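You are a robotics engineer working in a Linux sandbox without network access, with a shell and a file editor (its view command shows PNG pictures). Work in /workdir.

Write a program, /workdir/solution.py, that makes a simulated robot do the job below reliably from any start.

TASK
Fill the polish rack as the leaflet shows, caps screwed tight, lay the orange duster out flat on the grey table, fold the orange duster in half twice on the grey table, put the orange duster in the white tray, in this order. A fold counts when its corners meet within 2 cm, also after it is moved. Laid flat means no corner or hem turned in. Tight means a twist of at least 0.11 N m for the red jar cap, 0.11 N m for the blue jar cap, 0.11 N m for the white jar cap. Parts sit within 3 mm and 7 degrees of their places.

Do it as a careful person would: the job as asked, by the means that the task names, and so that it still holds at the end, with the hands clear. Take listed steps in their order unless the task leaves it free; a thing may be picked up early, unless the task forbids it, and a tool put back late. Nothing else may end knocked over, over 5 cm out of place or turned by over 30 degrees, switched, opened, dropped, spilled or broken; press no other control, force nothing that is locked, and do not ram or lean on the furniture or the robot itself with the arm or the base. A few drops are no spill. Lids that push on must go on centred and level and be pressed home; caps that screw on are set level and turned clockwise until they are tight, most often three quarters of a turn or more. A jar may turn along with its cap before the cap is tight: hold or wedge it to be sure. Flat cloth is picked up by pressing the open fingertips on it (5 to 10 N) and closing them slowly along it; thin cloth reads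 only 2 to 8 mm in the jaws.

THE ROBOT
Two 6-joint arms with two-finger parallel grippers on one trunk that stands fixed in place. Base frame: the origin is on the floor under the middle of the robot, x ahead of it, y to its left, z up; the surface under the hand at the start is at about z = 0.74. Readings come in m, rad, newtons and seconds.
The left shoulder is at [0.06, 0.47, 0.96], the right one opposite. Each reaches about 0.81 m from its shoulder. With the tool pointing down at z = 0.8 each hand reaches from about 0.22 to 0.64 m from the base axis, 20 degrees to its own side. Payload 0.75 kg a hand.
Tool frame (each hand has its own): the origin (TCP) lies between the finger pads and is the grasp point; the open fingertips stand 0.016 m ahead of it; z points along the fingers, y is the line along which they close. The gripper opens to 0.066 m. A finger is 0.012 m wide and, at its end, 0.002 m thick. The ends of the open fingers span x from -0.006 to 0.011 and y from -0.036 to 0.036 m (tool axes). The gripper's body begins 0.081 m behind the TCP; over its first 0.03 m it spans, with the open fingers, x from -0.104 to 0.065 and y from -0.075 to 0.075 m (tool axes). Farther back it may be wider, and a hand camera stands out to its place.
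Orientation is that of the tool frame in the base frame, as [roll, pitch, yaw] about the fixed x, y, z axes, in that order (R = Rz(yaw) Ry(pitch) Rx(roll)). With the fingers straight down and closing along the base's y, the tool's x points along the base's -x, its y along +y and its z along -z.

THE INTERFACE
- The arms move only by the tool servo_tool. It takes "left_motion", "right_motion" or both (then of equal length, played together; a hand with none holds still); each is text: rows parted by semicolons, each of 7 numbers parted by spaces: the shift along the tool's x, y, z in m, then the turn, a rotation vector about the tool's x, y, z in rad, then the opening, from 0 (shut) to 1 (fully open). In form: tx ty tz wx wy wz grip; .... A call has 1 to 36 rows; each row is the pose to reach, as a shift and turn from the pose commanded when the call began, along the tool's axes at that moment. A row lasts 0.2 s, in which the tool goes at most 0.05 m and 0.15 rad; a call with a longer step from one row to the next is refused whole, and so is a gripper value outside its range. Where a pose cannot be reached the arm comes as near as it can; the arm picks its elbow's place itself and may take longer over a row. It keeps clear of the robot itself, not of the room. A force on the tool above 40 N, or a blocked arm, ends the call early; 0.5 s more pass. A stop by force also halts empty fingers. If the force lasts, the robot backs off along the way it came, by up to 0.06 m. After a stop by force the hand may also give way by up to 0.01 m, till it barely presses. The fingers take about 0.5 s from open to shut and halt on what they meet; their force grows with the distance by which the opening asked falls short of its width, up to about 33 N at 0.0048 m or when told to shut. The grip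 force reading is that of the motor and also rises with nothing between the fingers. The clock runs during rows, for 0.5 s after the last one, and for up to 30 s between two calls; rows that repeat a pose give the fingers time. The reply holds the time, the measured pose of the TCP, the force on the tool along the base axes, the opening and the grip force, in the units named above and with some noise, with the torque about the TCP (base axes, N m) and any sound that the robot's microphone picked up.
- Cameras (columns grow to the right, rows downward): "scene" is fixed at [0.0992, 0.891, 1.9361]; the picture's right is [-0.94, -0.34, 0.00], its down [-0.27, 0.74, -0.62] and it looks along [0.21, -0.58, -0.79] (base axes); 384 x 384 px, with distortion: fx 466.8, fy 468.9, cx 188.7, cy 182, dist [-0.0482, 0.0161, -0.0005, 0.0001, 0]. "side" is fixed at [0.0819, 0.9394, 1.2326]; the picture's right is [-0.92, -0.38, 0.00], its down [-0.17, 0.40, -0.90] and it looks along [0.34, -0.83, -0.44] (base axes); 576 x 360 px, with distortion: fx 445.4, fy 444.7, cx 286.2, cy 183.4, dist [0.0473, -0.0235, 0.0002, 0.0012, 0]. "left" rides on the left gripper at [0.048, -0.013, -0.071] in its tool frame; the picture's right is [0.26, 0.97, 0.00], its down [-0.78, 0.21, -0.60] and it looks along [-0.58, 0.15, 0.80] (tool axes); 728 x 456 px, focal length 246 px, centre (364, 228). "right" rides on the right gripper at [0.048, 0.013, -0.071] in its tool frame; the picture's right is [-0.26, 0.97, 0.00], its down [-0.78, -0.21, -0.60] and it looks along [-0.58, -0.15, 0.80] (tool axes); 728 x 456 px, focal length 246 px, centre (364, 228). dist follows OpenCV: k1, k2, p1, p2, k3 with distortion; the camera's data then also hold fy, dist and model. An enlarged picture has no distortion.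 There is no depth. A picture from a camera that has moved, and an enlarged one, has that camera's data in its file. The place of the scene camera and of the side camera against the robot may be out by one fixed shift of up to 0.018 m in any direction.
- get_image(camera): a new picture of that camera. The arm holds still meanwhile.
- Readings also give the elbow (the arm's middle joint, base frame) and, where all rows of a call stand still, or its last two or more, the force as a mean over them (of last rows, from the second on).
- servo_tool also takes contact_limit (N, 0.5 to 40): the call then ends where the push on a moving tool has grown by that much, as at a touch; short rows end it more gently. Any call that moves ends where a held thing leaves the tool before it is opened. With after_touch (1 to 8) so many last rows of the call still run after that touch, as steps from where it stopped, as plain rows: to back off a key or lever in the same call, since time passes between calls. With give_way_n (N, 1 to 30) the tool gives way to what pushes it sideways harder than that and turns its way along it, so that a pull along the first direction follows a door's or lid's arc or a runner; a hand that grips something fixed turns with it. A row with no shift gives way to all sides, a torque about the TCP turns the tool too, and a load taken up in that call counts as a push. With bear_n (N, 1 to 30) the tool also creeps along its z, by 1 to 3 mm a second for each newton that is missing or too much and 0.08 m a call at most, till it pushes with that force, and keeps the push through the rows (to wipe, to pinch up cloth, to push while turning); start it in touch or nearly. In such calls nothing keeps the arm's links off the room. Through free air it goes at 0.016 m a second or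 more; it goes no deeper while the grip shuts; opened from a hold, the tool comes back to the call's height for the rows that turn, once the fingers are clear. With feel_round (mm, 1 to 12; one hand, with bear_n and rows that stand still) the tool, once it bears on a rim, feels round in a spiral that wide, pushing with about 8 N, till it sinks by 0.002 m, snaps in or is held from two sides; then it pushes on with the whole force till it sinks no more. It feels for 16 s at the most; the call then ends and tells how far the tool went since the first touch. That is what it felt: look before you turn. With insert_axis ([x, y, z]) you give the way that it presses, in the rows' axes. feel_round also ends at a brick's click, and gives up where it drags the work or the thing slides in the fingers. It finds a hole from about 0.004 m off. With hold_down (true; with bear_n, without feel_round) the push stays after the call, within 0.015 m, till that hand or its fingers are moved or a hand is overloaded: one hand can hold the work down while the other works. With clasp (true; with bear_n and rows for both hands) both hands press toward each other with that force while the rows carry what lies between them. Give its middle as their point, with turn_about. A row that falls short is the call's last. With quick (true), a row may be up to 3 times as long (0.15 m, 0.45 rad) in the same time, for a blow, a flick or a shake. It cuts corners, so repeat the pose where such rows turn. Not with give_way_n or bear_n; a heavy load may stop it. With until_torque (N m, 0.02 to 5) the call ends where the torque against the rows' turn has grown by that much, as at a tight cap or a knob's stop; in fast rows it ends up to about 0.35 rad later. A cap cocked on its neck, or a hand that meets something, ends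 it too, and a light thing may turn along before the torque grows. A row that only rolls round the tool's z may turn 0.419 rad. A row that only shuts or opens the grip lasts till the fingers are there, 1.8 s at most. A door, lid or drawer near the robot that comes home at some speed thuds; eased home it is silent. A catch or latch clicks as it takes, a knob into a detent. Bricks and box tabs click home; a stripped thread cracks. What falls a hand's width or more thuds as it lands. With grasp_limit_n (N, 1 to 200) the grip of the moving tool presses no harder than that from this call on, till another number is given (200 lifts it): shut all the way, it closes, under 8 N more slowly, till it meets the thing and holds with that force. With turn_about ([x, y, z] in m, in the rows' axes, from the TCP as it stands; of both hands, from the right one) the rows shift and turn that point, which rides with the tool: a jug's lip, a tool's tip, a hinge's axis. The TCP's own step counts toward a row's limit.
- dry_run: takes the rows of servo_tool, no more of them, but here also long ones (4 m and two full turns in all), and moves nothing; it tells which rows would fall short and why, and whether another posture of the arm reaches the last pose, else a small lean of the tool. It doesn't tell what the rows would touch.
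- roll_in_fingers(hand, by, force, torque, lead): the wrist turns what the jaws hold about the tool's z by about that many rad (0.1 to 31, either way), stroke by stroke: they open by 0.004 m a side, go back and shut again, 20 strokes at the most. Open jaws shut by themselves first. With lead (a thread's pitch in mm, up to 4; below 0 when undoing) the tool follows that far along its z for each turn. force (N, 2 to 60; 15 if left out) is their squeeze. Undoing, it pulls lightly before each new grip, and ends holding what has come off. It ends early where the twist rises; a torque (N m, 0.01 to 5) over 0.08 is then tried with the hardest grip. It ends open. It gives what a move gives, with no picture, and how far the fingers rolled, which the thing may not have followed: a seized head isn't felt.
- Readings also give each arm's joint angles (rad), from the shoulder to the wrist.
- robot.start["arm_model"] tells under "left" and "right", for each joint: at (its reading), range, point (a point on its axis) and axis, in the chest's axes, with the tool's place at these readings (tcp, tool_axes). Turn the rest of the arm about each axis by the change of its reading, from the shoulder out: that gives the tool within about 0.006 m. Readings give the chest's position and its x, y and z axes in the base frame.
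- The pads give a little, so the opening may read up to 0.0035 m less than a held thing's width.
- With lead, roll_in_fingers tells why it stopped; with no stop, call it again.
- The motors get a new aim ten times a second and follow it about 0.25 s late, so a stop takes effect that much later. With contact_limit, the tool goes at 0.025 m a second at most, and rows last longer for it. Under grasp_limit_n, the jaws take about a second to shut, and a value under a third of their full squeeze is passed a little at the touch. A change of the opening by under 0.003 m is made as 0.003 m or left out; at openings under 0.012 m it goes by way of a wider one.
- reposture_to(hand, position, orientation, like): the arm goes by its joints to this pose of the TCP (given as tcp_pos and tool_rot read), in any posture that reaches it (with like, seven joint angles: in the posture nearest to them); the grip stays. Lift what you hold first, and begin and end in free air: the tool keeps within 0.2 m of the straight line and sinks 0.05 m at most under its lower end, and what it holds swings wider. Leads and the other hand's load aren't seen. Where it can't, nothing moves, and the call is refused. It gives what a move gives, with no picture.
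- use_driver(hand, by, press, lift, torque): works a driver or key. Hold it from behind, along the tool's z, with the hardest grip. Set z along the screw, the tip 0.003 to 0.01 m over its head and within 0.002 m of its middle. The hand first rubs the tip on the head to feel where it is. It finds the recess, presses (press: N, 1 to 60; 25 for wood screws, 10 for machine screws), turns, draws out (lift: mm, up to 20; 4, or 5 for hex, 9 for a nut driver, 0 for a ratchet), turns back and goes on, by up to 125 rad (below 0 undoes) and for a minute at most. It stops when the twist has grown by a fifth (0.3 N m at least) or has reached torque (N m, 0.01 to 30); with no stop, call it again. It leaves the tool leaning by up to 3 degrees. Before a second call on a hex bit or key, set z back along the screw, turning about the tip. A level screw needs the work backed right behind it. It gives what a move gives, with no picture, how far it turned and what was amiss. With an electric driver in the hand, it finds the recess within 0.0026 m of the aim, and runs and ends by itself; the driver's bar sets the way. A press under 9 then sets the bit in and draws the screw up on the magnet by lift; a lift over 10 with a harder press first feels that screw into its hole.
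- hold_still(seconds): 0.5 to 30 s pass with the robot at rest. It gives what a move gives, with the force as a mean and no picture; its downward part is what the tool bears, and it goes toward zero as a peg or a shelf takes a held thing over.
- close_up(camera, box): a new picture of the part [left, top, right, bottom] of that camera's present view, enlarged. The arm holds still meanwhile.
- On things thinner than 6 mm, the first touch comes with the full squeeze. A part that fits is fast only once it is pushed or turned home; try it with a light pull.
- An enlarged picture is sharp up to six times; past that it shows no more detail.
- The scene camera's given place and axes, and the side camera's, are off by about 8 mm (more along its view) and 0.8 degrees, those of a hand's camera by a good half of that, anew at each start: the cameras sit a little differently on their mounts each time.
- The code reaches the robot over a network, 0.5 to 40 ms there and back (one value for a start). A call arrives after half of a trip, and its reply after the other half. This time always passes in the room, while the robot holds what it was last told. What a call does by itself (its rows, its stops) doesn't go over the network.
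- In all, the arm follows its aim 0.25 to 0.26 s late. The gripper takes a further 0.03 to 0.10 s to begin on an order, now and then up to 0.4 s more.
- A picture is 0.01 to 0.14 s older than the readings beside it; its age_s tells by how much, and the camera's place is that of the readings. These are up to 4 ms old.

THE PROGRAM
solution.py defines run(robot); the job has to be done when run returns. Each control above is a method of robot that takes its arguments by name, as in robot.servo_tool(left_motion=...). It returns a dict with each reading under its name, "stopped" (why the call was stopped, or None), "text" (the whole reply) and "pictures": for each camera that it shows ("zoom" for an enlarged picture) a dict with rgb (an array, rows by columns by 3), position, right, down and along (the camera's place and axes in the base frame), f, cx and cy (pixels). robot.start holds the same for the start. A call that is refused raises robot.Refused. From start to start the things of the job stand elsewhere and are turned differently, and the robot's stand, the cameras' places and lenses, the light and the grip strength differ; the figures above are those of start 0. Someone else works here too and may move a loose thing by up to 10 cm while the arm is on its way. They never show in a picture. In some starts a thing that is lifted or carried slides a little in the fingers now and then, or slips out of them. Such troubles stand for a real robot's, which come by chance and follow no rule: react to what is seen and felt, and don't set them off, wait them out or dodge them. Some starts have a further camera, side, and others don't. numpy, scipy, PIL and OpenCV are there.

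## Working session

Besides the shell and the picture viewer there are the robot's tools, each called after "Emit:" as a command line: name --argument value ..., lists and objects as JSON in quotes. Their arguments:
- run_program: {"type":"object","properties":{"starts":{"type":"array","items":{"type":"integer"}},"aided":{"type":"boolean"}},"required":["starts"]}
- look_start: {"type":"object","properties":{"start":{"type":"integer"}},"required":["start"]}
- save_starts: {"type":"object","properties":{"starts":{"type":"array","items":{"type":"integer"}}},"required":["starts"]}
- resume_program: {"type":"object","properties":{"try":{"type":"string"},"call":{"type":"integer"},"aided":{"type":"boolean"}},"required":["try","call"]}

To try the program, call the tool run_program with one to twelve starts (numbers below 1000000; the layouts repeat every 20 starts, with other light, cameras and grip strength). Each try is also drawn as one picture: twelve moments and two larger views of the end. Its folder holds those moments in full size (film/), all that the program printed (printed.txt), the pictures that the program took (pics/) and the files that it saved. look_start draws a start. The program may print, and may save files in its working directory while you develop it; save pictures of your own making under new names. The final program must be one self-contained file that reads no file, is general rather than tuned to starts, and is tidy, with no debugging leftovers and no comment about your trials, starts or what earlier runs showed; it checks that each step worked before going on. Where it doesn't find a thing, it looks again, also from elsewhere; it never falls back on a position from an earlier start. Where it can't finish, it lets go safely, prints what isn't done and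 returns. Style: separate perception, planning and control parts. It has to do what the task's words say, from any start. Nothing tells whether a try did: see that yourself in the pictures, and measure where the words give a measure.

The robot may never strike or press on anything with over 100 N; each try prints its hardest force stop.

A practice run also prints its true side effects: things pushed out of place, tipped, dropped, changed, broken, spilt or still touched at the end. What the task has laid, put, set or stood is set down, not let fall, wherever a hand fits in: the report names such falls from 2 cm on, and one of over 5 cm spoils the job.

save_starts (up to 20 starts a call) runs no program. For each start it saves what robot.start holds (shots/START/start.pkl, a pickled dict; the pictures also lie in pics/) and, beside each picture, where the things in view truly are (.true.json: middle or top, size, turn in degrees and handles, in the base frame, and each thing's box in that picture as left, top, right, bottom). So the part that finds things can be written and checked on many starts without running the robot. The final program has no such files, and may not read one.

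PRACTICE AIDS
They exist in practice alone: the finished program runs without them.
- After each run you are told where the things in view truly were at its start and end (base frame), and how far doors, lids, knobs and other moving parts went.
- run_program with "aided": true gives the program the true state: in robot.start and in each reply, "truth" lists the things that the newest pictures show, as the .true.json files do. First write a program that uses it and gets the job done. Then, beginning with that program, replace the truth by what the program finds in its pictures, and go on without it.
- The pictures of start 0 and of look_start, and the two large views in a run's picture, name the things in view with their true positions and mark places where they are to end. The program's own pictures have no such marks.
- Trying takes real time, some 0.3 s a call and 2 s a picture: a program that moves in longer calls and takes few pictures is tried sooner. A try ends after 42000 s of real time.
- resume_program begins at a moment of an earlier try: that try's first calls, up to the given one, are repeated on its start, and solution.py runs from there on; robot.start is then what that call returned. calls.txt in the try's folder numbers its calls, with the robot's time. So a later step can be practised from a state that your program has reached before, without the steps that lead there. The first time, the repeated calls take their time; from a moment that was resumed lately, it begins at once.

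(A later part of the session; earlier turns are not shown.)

View /workdir/view/m.png

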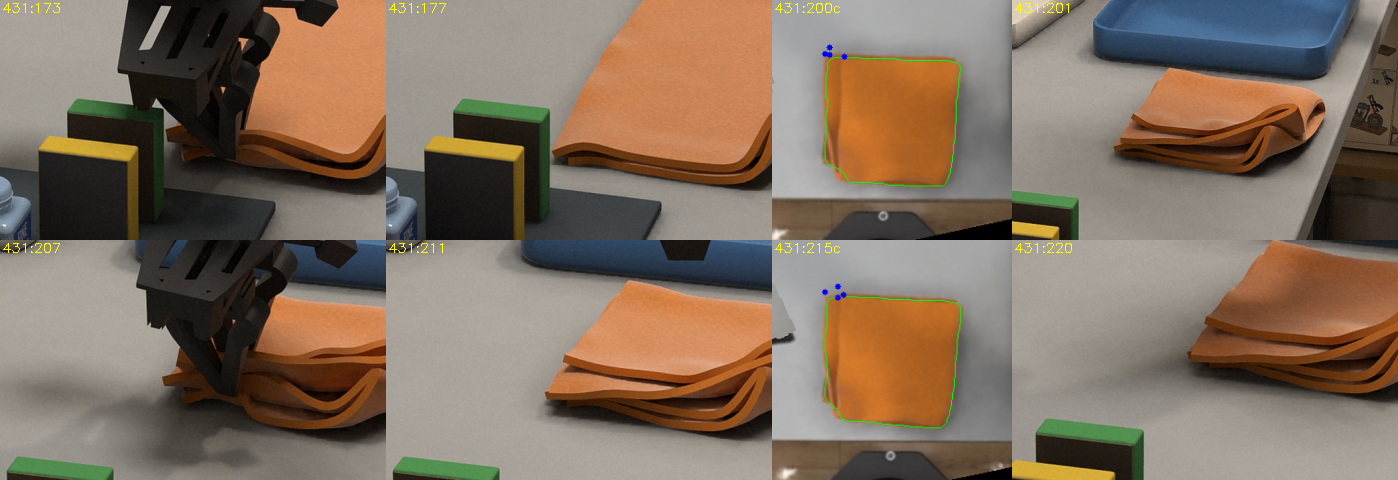

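```bash
cd /workdir && ls && wc -l src/*.py && cat build.py && cat src/l_cloth_job.py
```

```text
build.py
dev
exp
l.sh
o.sh
pics
runs
shots
solution.py
src
start0
view
   126 src/a_geometry.py
   269 src/b_control.py
   293 src/c_views.py
    71 src/d_rack.py
   157 src/e_parts.py
    39 src/f_table.py
   128 src/g_cloth.py
    75 src/h_plan.py
   123 src/i_grips.py
   110 src/i_hands.py
    82 src/j_job.py
   271 src/k_rack_job.py
   380 src/l_cloth_job.py
  2124 total
#!/usr/bin/env python
# usage: build.py [exp file] [NAME=value ...]   (no exp file: final build)
import sys,glob
src=''.join(open(f).read() for f in sorted(glob.glob('/workdir/src/*.py'))).rstrip('\n')+'\n'
if len(sys.argv)>1:
    src+='\n'+open('/workdir/dev/harness.py').read()+'\n'+''.join('%s=%r\n'%tuple(a.split('=',1)) for a in sys.argv[2:])+open('/workdir/exp/%s.py'%sys.argv[1]).read()
open('/workdir/solution.py','w').write(src)
compile(src,'solution.py','exec')
RIDGE_E, ALONG, INNER, WIDTH2, TILT2, SHORT, ASIDE, END_Z, END_LEAN, TOW_H = 0.002, 0.05, 0.034, 0.048, 0.4, 0.032, 0.004, 0.022, 0.6, 0.055
MAT_SIZE = (0.27, 0.29, MAT - TABLE)
# The hands' way when they lay the duster down, as distance to go and height: its lower hem is dragged out first.
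DRAW = [(0.275, 0.235), (0.235, 0.215), (0.19, 0.19), (0.15, 0.15), (0.11, 0.11), (0.075, 0.075), (0.04, 0.04), (0.0, 0.016)]
# The same for the duster that hangs from its middle line, with the hands' lean.
DRAW_DOUBLED = [(0.2, 0.146, 0.21), (0.16, 0.124, 0.32), (0.11, 0.096, 0.42), (0.07, 0.071, 0.56), (0.035, 0.043, 0.7), (0.0, 0.016, 0.7)]


class DusterWork:
    """Lays the duster out flat between the mat and the dish, folds it twice and puts it in the tray."""

    def __init__(self, bench):
        self.bench, self.body = bench, bench.body
        self.left, self.right = self.arms = bench.body.arms
        self.mat = self.edge = self.front = self.homes = self.trail = None

    def boxes(self):
        placed = [(self.bench.rack, RACK_SIZE), (self.bench.rack @ pose(position=POCKET_X * X), (0.046, 0.245, 0.068)),
                  (self.mat, MAT_SIZE), (self.bench.dish, DISH.size), (self.bench.tray, TRAY.size)]
        return [box for box in placed if box[0] is not None]

    def zone(self):
        return along_outline(rectangle(self.front[0] + SIDE / 2, self.front[1], 0.32, 0.3, TABLE), 0.05)[0]

    def free_corner(self):
        """Where the table's near edge meets the line of the mat's right edge."""
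        for side, aside in itertools.product((None, X, -Y), (0.23, 0.3)):
            start = at_height(self.bench.rack[:3, 3], TABLE) - [0.13, aside - 0.04, 0]
            view = self.bench.view_of(self.left, start + rectangle(-0.06, 0.02, 0.24, 0.2, 0), side)
            runs = [bare_run(view, start, direction) for direction in (-X, Y)]
            if None not in runs and 0.05 < runs[0] < 0.3 and runs[1] < aside - 0.04:
                return start + [-runs[0], runs[1], 0]
        raise Setback("the free part of the table was not found")

    def slide(self, pattern, frame, goal):
        """Takes the dish or the tray by its right wall and slides it to a goal; returns where it then stands."""
        for _ in range(3):
            ahead = heading(wrap(bearing(frame[:3, 0]), 2 * np.pi / pattern.turns))
            turn = wrap(bearing(goal[:3, 0]) - bearing(ahead), 2 * np.pi / pattern.turns)
            if norm((goal - frame)[:2, 3]) < 0.018 and abs(turn) < 0.09:
                break
            motion = pose(rot(turn * Z), at_height(goal[:3, 3] - rot(turn * Z) @ frame[:3, 3], 0))
            inward = np.cross(Z, ahead)
            inner = at_height(frame[:3, 3] - (pattern.size[1] / 2 - 0.018) * inward - 0.06 * ahead, TABLE + 0.011)
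            options = pinch_stances(self.right, inner, inward, 0, 0.032, [], turn)
            hold = min(options, key=lambda option: option[0] + 9 * (not usable(self.right, motion @ option[1], [])))[1]
            self.hover({self.right: hold}, 0.06, 0.032)
            self.body.move({self.right: hold}, speed=0.06, rest=1)
            self.body.set_grip([self.right], 0, grasp_limit_n=25)
            self.body.move({self.right: shifted(hold, 0.004 * Z)}, speed=0.03, pressing=True)
            self.body.move({self.right: shifted(motion @ hold, 0.004 * Z)}, speed=0.06, turn_rate=0.25, pressing=True)
            self.body.move({self.right: motion @ hold}, speed=0.03, rest=1, pressing=True)
            self.body.set_grip([self.right], 0.024)
            self.withdraw({self.right: UPRIGHT})
            frame = self.bench.locate(pattern, goal[:3, 3])
        return frame

    def make_room(self):
        """Finds the place for the duster, and slides the dish aside if that is too narrow."""
        self.edge, mat_side = self.free_corner()[:2]
        self.mat = pose(position=[self.edge + 0.21, mat_side + MAT_SIZE[1] / 2, TABLE])
        self.bench.dish = self.bench.locate(DISH, self.bench.dish[:3, 3])
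        self.bench.tray = self.bench.locate(TRAY, [self.edge + 0.39, mat_side - 0.52, TABLE])
        self.homes = self.bench.dish, self.bench.tray
        left_side = min(mat_side, 0.23)
        x, y = self.bench.dish[:2, 3]
        if apply(self.bench.dish, DISH.box())[:, 1].max() > left_side - 0.375:
            aside = pose(position=[min(x, self.edge + 0.135), left_side - 0.4 - DISH.size[1] / 2, TABLE])
            self.bench.dish = self.slide(DISH, self.bench.dish, aside)
        y = left_side - 0.2
        farthest = min(arm.shoulder[0] + np.sqrt(0.67 ** 2 - (abs(y - arm.shoulder[1]) - SIDE / 2) ** 2) for arm in self.arms)
        self.front = np.array([max(self.edge + 0.03, min(0.33, farthest - SIDE)), y, TABLE])

    def put_back(self):
        """Slides the tray and the dish to where they stood."""
        dish, tray = self.homes
        self.bench.tray = self.slide(TRAY, self.bench.locate(TRAY, self.bench.tray[:3, 3]), tray)
        self.bench.dish = self.slide(DISH, self.bench.locate(DISH, self.bench.dish[:3, 3]), dish)
        if max(norm((frame - home)[:2, 3]) for frame, home in zip((self.bench.dish, self.bench.tray), self.homes)) > 0.04:
            raise Setback("the dish or the tray is not back in its place")

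    def survey(self, points=None, z=TABLE + THICKNESS):
        """The duster's outline, from views of both hands, until all of it has been seen."""
        points, views = self.zone() if points is None else points, []
        for arm in [self.right, self.left] * 3:
            if norm((np.mean(points, axis=0) - arm.shoulder)[:2]) < 0.78:
                views.append(self.bench.view_of(arm, points))
            spread = Spread(views, z) if views else None
            if spread is None or spread.area < 0.1 * SIDE ** 2:
                points = along_outline(rectangle(self.front[0] + 0.2, 0.25 * arm.sense, 0.4, 0.5, TABLE), 0.06)[0]
            elif len(views) > 1 and not len(spread.unseen):
                return spread
            else:
                points = np.vstack([spread.unseen[::3], spread.outline[::100 if len(spread.unseen) else 20]])
        if spread.area < 0.1 * SIDE ** 2:
            raise Setback("the duster was not found")
        return spread

    def glide(self, ways, **options):
        """Takes the fingertips through waypoints, each a point with a yaw and the lean that is wished there."""
        paths = {arm: [] for arm in ways}
        for waypoints in zip(*ways.values()):
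            options_now = {arm: stances(arm, *waypoint, self.boxes(), 60 if len(ways) > 1 else 1)
                           for arm, waypoint in zip(ways, waypoints)}
            for arm, frame in cheapest(options_now)[0].items():
                paths[arm].append(frame)
        for _ in range(3):
            stopped = self.body.follow(paths, **options)
            if not stopped:
                return
            if "left the tool" not in stopped:
                break
            self.check_hold(ways)
            passed = np.argmin([norm(frame[:3, 3] - arm.tool[:3, 3]) for frame in paths[arm]])
            paths = {arm: frames[passed:] for arm, frames in paths.items()}
        raise Setback("a move with the duster was cut short")

    def withdraw(self, aways):
        """Takes the hands up and a little to the side."""
        self.glide({arm: [(tip_of(arm.tool) + step, yaw_of(arm.tool), lean_of(arm.tool))
                          for step in (0.015 * away + 0.02 * Z, 0.025 * away + 0.08 * Z)] for arm, away in aways.items()}, speed=0.12)

    def hover(self, goals, height=0.06, opening=FULL_OPENING):
        others = {arm: parking(arm) for arm in self.arms if arm not in goals}
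        self.body.move({arm: shifted(frame, height * Z) for arm, frame in goals.items()} | others, grip=opening / FULL_OPENING)

    def pinch(self, goals, width, depth, thickest):
        """Presses the open fingertips down and closes them slowly along the cloth."""
        goals = {arm: shifted(frame, (TABLE - apply(frame, [[0, y, FINGERTIP] for y in (-width / 2, width / 2)])[:, 2].min()) * Z)
                 for arm, frame in goals.items()}
        self.body.move({arm: shifted(frame, 0.03 * Z) for arm, frame in goals.items()}, speed=0.1, grip=width / FULL_OPENING)
        self.body.move({arm: shifted(frame, 0.012 * Z) for arm, frame in goals.items()}, speed=0.08, rest=1)
        for arm, frame in goals.items():
            self.body.line_up(arm, FINGERTIP * Z, tip_of(frame), -Z, 0.0015)
        self.body.move({arm: shifted(frame, -depth * Z) for arm, frame in goals.items()}, speed=0.05, rest=1, pressing=True)
        closing = [[0, 0, 0, 0, 0, 0, gap / FULL_OPENING] for gap in [*np.arange(width - 0.008, 0.012, -0.008), 0, 0]]
        if self.body.servo({arm: closing for arm in goals}, grasp_limit_n=FULL_FORCE)["stopped"]:
            self.body.set_grip(list(goals), 0)
        self.check_hold(goals, thickest)

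    def check_hold(self, arms, thickest=0.03):
        for arm in arms:
            if not 0.0012 < arm.opening < thickest:
                raise Setback(f"the {arm.side} hand has no good hold of the duster")

    def let_go(self):
        """Lowers what the hands hold onto the table, opens them and lifts them clear."""
        holding = [arm for arm in self.arms if arm.grip == 0 and arm.opening > 0.0012 and tip_of(arm.tool)[2] > TABLE + 0.05]
        with contextlib.suppress(Setback):
            if holding:
                self.glide({arm: [(within_reach(arm, at_height(tip_of(arm.tool), TABLE + 0.045)), yaw_of(arm.tool), lean_of(arm.tool))]
                            for arm in holding}, speed=0.1)
        self.body.set_grip(self.arms, 0.045)
        for arm in self.arms:
            with contextlib.suppress(Setback):
                if tip_of(arm.tool)[2] < TABLE + 0.08:
                    self.withdraw({arm: -0.5 * arm.sense * Y})

    def draw_out(self, arm):
        """Lifts the duster by the hand that holds it, and lays it down in a line that runs away from the robot."""
        yaw = yaw_of(arm.tool)

        def over(x, z):
            return within_reach(arm, self.front + [x + 0.01, arm.sense * (0.08 - 0.55 * x), z]), yaw, UPRIGHT

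        self.glide({arm: [(at_height(tip_of(arm.tool), TABLE + height), yaw, UPRIGHT) for height in (0.2, 0.38)]})
        self.check_hold([arm])
        self.glide({arm: [over(0.03, 0.38)]}, rest=2)
        self.glide({arm: [over(*step) for step in ((0.05, 0.3), (0.1, 0.22), (0.15, 0.14), (0.21, 0.07), (0.26, 0.035))]}, speed=0.15)
        self.body.set_grip([arm], 0.035)
        self.withdraw({arm: UPRIGHT})

    def take_from(self, box, attempt):
        """Takes the duster out of the dish or the tray, if it lies there; later attempts reach deeper, nearer its middle."""
        heap = Spread([self.bench.view_of(self.right, apply(box, DISH.box(0.04)))], TABLE + 0.03)
        if heap.area < 0.05 * SIDE ** 2 or np.abs(apply(inv(box), heap.centre)[:2]).max() > 0.11:
            return False
        outward = heap.outline[np.argmax(norm(heap.outline - heap.centre))] - heap.centre
        local = np.clip(apply(inv(box), heap.centre + 0.4 * 0.6 ** attempt * outward), -0.062, 0.062)
        tip = at_height(apply(box, local), TABLE + max(0.005, 0.011 - 0.003 * attempt))
        goals = cheapest({self.right: pinch_stances(self.right, tip, np.cross(outward, Z), 0.8, 0, self.boxes()[:2])})[0]
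        self.hover(goals, 0.09, 0.05)
        self.body.move(goals, speed=0.06, pressing=True)
        self.body.set_grip([self.right], 0, 4, grasp_limit_n=FULL_FORCE)
        self.check_hold(goals)
        self.draw_out(self.right)
        return True

    def take_by_one_hand(self, spread):
        """Pinches the likeliest corner in reach, or else the duster's middle, and draws the duster out from there."""
        indices, likeness = spread.tips()
        handles = [spread.handle(index, True) for index in indices[np.argsort(-likeness)][:3]] + [(at_height(spread.centre, TABLE), Y, 1.5)]
        for handle in handles:
            arm = min(self.arms, key=lambda arm: norm(arm.shoulder - handle[0]))
            try:
                goals = cheapest({arm: pinch_stances(arm, *handle, PINCH_WIDTH, self.boxes(), 0, (0, 0.15))})[0]
            except Setback:
                continue
            self.hover(goals)
            self.pinch(goals, PINCH_WIDTH, 0.005, 0.04)
            return self.draw_out(arm)
        raise Setback("the duster lies out of reach")

    def lay_by_hem(self, goals, length, offset):
        """Lifts the duster by a hem in both hands, lets it hang out, and draws it onto the table toward the robot."""
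        self.hover(goals)
        self.pinch(goals, PINCH_WIDTH, 0.005, 0.014)
        tips, yaws = {arm: tip_of(arm.tool) for arm in goals}, {arm: yaw_of(arm.tool) for arm in goals}
        span, middle = tips[self.left] - tips[self.right], sum(tips.values()) / 2
        turn, height = wrap(np.pi / 2 - bearing(span)), 0.29 if abs(offset) < 0.01 else 0.33
        twists = {arm: wrap(np.pi / 2 - yaws[arm] - turn, np.pi) + 0.2 * arm.sense for arm in goals}

        def waypoint(arm, centre, share=1.0, landing=0.0):
            gap = norm(span) + min(1, 3 * share) * max(0, length - norm(span))
            toward = arm.sense * heading(bearing(span) + share * turn)
            lean = (0.35 * share + 4 * max(0, 0.21 - gap)) * toward
            return (centre - gap / 2 * toward, yaws[arm] + share * turn + (share + landing) / 2 * twists[arm],
                    lean + landing * (0.65 * heading(0.2 * arm.sense) - 0.35 * toward))

        end = self.front + [0.014, offset, 0]
        run = min(within_reach(arm, waypoint(arm, end + [0.3, 0, height])[0])[0] for arm in goals) - end[0]
        top = end + [run, 0, height]
        lift = [(middle + (top - middle) * [share ** 2, share ** 2, np.sin(share * np.pi / 2)], share) for share in np.arange(1, 8) / 7]
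        self.glide({arm: [waypoint(arm, *step) for step in lift] for arm in goals}, speed=0.15, rest=3)
        self.check_hold(goals)
        draw = [(end + [x * run / 0.3, 0, z], 1, min(1, 1.15 - 4 * x)) for x, z in DRAW]
        self.glide({arm: [waypoint(arm, *step) for step in draw] for arm in goals}, speed=0.12)
        self.open_on_table({arm: -heading(0.2 * arm.sense) for arm in goals})

    def open_on_table(self, aways):
        """Opens the hands that have laid a hem down, and draws them back over it."""
        self.body.move({arm: shifted(arm.tool, 0.004 * Z) for arm in aways}, speed=0.02, grip=0.035 / FULL_OPENING, rest=2)
        self.withdraw(aways)

    def lies_ready(self, spread):
        """Whether the duster lies flat on the bare table, and near enough to its place for both hands."""
        return (spread.is_rectangle(SIDE, SIDE, 0.011) and abs(bearing(spread.axis(X))) < 0.4
                and clearance(spread.outline, self.boxes()) > 0.004 and spread.outline[:, 0].min() > self.edge
                and norm((spread.centre - self.front - SIDE / 2 * X)[:2]) < 0.055)

    def spread_out(self):
        """Takes the duster from where it is and lays it out again and again, until it is flat."""
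        boxes, takes, failed = [self.bench.dish], 0, False
        for attempt in range(20):
            try:
                if boxes and self.take_from(boxes[0], takes):
                    takes = 0
                boxes = []
                spread = self.survey()
                if self.lies_ready(spread):
                    return spread
                boxes = [box for box in (self.bench.dish, self.bench.tray) if np.abs(apply(inv(box), spread.centre)[:2]).max() < 0.1]
                plan = not boxes and not failed and plan_hem_pinch(self.arms, spread, self.boxes())
                if plan:
                    self.lay_by_hem(*plan)
                elif not boxes:
                    self.take_by_one_hand(spread)
                failed = False
            except Setback as setback:
                print(f"Trying again, as {setback}.")
                takes, failed = takes + bool(boxes), not failed
                self.let_go()
        raise Setback("the duster would not lie flat")

    def fold_once(self, spread):
        """Pinches up the middle line with both hands, so that the halves hang side by side, and lays them down."""
        far_left, far_right, near_left, near_right = corners = spread.corners()
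        leftward = unit(far_left + near_left - far_right - near_right)
        away = np.cross(leftward, Z)
        middle, turn = at_height(corners.mean(axis=0) + RIDGE_E * away, TABLE), -bearing(away)
        goals = cheapest({arm: pinch_stances(arm, middle - 0.105 * arm.sense * leftward + PINCH_WIDTH / 2 * away, away, 0,
                                             PINCH_WIDTH, self.boxes(), turn) for arm in self.arms})[0]
        self.hover(goals)
        self.pinch(goals, PINCH_WIDTH, 0.004, 0.012)
        tips, yaws = {arm: tip_of(arm.tool) for arm in goals}, {arm: yaw_of(arm.tool) for arm in goals}
        span, end = norm(tips[self.left] - tips[self.right]), np.array([max(0.315, self.edge + 0.025), self.front[1] + 0.028, TABLE])

        def waypoint(arm, x, z, lean):
            return within_reach(arm, end + [x, -arm.sense * span / 2, z]), yaws[arm] + turn, lean * X + 0.3 * arm.sense * Y

        self.glide({arm: [(at_height(tips[arm], TABLE + z), yaws[arm], lean_of(arm.tool)) for z in (0.06, 0.15)] for arm in goals}, speed=0.1)
        self.check_hold(goals)
        self.glide({arm: [waypoint(arm, 0.2, 0.16, 0.21)] for arm in goals}, speed=0.12, rest=2)
        self.glide({arm: [waypoint(arm, *step) for step in DRAW_DOUBLED] for arm in goals}, speed=0.1)
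        self.open_on_table({arm: -X for arm in goals})
        return end + SIDE / 4 * X

    def far_left_corner(self, expected):
        """The far left corner of the folded duster and the way its far hem runs, as the left hand sees them."""
        around = expected + rectangle(-0.06, -0.02, 0.2, 0.14, 0)
        for side in (Y, None):
            self.body.move({self.left: vantage(self.left, around, side)}, grip=1, rest=1)
            end = Spread([self.body.look(self.left)], TABLE + 0.007).left_end(expected)
            if end is not None:
                self.body.move({self.left: parking(self.left)})
                return end
        raise Setback("the left end of the duster is not where it was")

    def fold_twice(self, strip):
        """Pinches the right end, draws the duster toward that arm's side, and takes this end over to the other one."""
        arm, (far_left, far_right, near_left, near_right) = self.right, strip.corners()
        way = unit(far_left + near_left - far_right - near_right)
        hem = strip.edge(far_right + ALONG * np.cross(Z, way), way)
        goals = cheapest({arm: pinch_stances(arm, at_height(hem + INNER * way, TABLE), way, 0, WIDTH2, self.boxes(), 0,
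                                             (TILT2, 0.3, 0.2))})[0]
        self.hover(goals)
        self.pinch(goals, WIDTH2, 0.004, 0.009)
        tip, yaw, lean = tip_of(arm.tool), yaw_of(arm.tool), lean_of(arm.tool)
        room = strip.centre[1] - apply(self.bench.dish, DISH.box())[:, 1].max()
        back = np.clip(room - 0.065, 0, 0.16) * way
        self.glide({arm: [(tip + step, yaw, lean) for step in (0.04 * Z, 0.065 * Z - 0.4 * back, 0.08 * Z - back + 0.03 * way)]}, speed=0.1, rest=1)
        self.check_hold(goals)
        corner, onward = self.far_left_corner(far_left - back)
        start, end = tip - back, at_height(corner + (ALONG + ASIDE) * np.cross(Z, onward) - SHORT * onward, TABLE + END_Z)
        turn = wrap(bearing(onward) - bearing(way))

        def waypoint(share):
            rise = 0.1 * (np.sin(np.pi * share) if share < 0.5 else 2 * np.sqrt(share * (1 - share)))
            return start + share * (end - start) + rise * Z, yaw + share * turn, (1 - share) * lean - share * END_LEAN * onward

        self.glide({arm: [waypoint(share) for share in (0.3, 0.45, 0.6, 0.7, 0.8, 0.9, 0.96)]}, speed=0.11)
        self.check_hold(goals)
        self.glide({arm: [waypoint(1)]}, speed=0.06)
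        self.open_on_table({arm: onward})
        self.trail = np.cross(onward, Z)
        return corner - SIDE / 4 * (onward + self.trail)

    def shove(self, stack, turn, place):
        """Presses the open fingertips lightly on the folded duster, turns it and slides it to a place."""
        arm, start, end = self.right, at_height(stack.centre, TABLE + 0.011), at_height(place, TABLE + 0.011)
        way = [(start + share ** 2 * (end - start), arm.bearing_to(end) - turn * max(0, 1 - 1.8 * share), UPRIGHT) for share in np.linspace(0, 1, 8)]
        goals = cheapest({arm: stances(arm, *way[0], self.boxes(), 1)})[0]
        self.hover(goals, 0.05, 0.05)
        self.body.move({arm: shifted(goals[arm], 0.013 * Z)}, speed=0.08, rest=1)
        self.body.move(goals, speed=0.03, rest=1, pressing=True)
        self.glide({arm: way[1:]}, speed=0.08, pressing=True)
        self.withdraw({arm: UPRIGHT})

    def tow(self, stack):
        """Lifts the duster by the crease of its first fold and draws it over the tray's left wall, so that it never hangs."""
        arm, tray = self.right, self.bench.tray
        crease = stack.edge(stack.centre - SIDE / 4 * self.trail, self.trail)
        goals = cheapest({arm: pinch_stances(arm, at_height(crease + 0.039 * self.trail, TABLE + 0.02), self.trail, 0, 0.05,
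                                             self.boxes(), 0, (0.7, 0.6, 0.5))})[0]
        self.hover(goals)
        self.pinch(goals, 0.05, 0.002, 0.02)
        tip, yaw = at_height(tip_of(arm.tool), TABLE), yaw_of(arm.tool)
        ahead = heading(wrap(bearing(tray[:3, 0]), np.pi / 2))
        back = np.cross(Z, ahead)
        lane, turn = at_height(tray[:3, 3] - 0.015 * ahead, TABLE), wrap(bearing(back) - bearing(self.trail))
        steps = [(0.107, TOW_H), (0.05, TOW_H), (0.0, TOW_H - 0.008), (-0.045, 0.038), (-0.065, 0.03)]
        way = [(lane + y * back + z * Z, yaw + turn, 0.7 * back) for y, z in steps if y < (tip - lane) @ back]
        self.glide({arm: [(tip + 0.04 * Z, yaw, 0.7 * self.trail), *way]}, speed=0.08)
        self.check_hold(goals)
        self.open_on_table({arm: -back})
        self.trail = back

    def survey_stack(self, place, z=TABLE):
        stack = self.survey(along_outline(rectangle(*place[:2], 0.2, 0.2, z), 0.04)[0], z + 3 * THICKNESS)
        self.trail = stack.axis(self.trail)
        return stack

    def put_away(self, stack):
        dish_far = apply(self.bench.dish, DISH.box())[:, 0].max()
        near = pose(rot(-0.1 * Z), [dish_far + 0.132, self.bench.dish[1, 3], TABLE])
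        self.bench.tray = self.slide(TRAY, self.bench.locate(TRAY, self.bench.tray[:3, 3]), near)
        place = self.bench.tray[:3, 3] + [-0.04, 0.265, 0]
        place[0] = min(place[0], self.right.shoulder[0] + np.sqrt(0.645 ** 2 - (place[1] - self.right.shoulder[1]) ** 2))
        for _ in range(4):
            turn, off = wrap(np.pi / 2 - 0.1 - bearing(self.trail)), norm((stack.centre - place)[:2])
            if abs(turn) < 0.2 and off < 0.02:
                break
            self.shove(stack, turn, place)
            trail, self.trail = self.trail, rot(turn * Z) @ self.trail
            stack = self.survey_stack(place)
            if off > 0.1 and norm((stack.centre - place)[:2]) > 0.8 * off:
                self.trail = stack.axis(trail)
        self.tow(stack)
        self.bench.tray = self.bench.locate(TRAY, self.bench.tray[:3, 3])
        return self.survey_stack(self.bench.tray[:3, 3], TABLE + 0.004)
```

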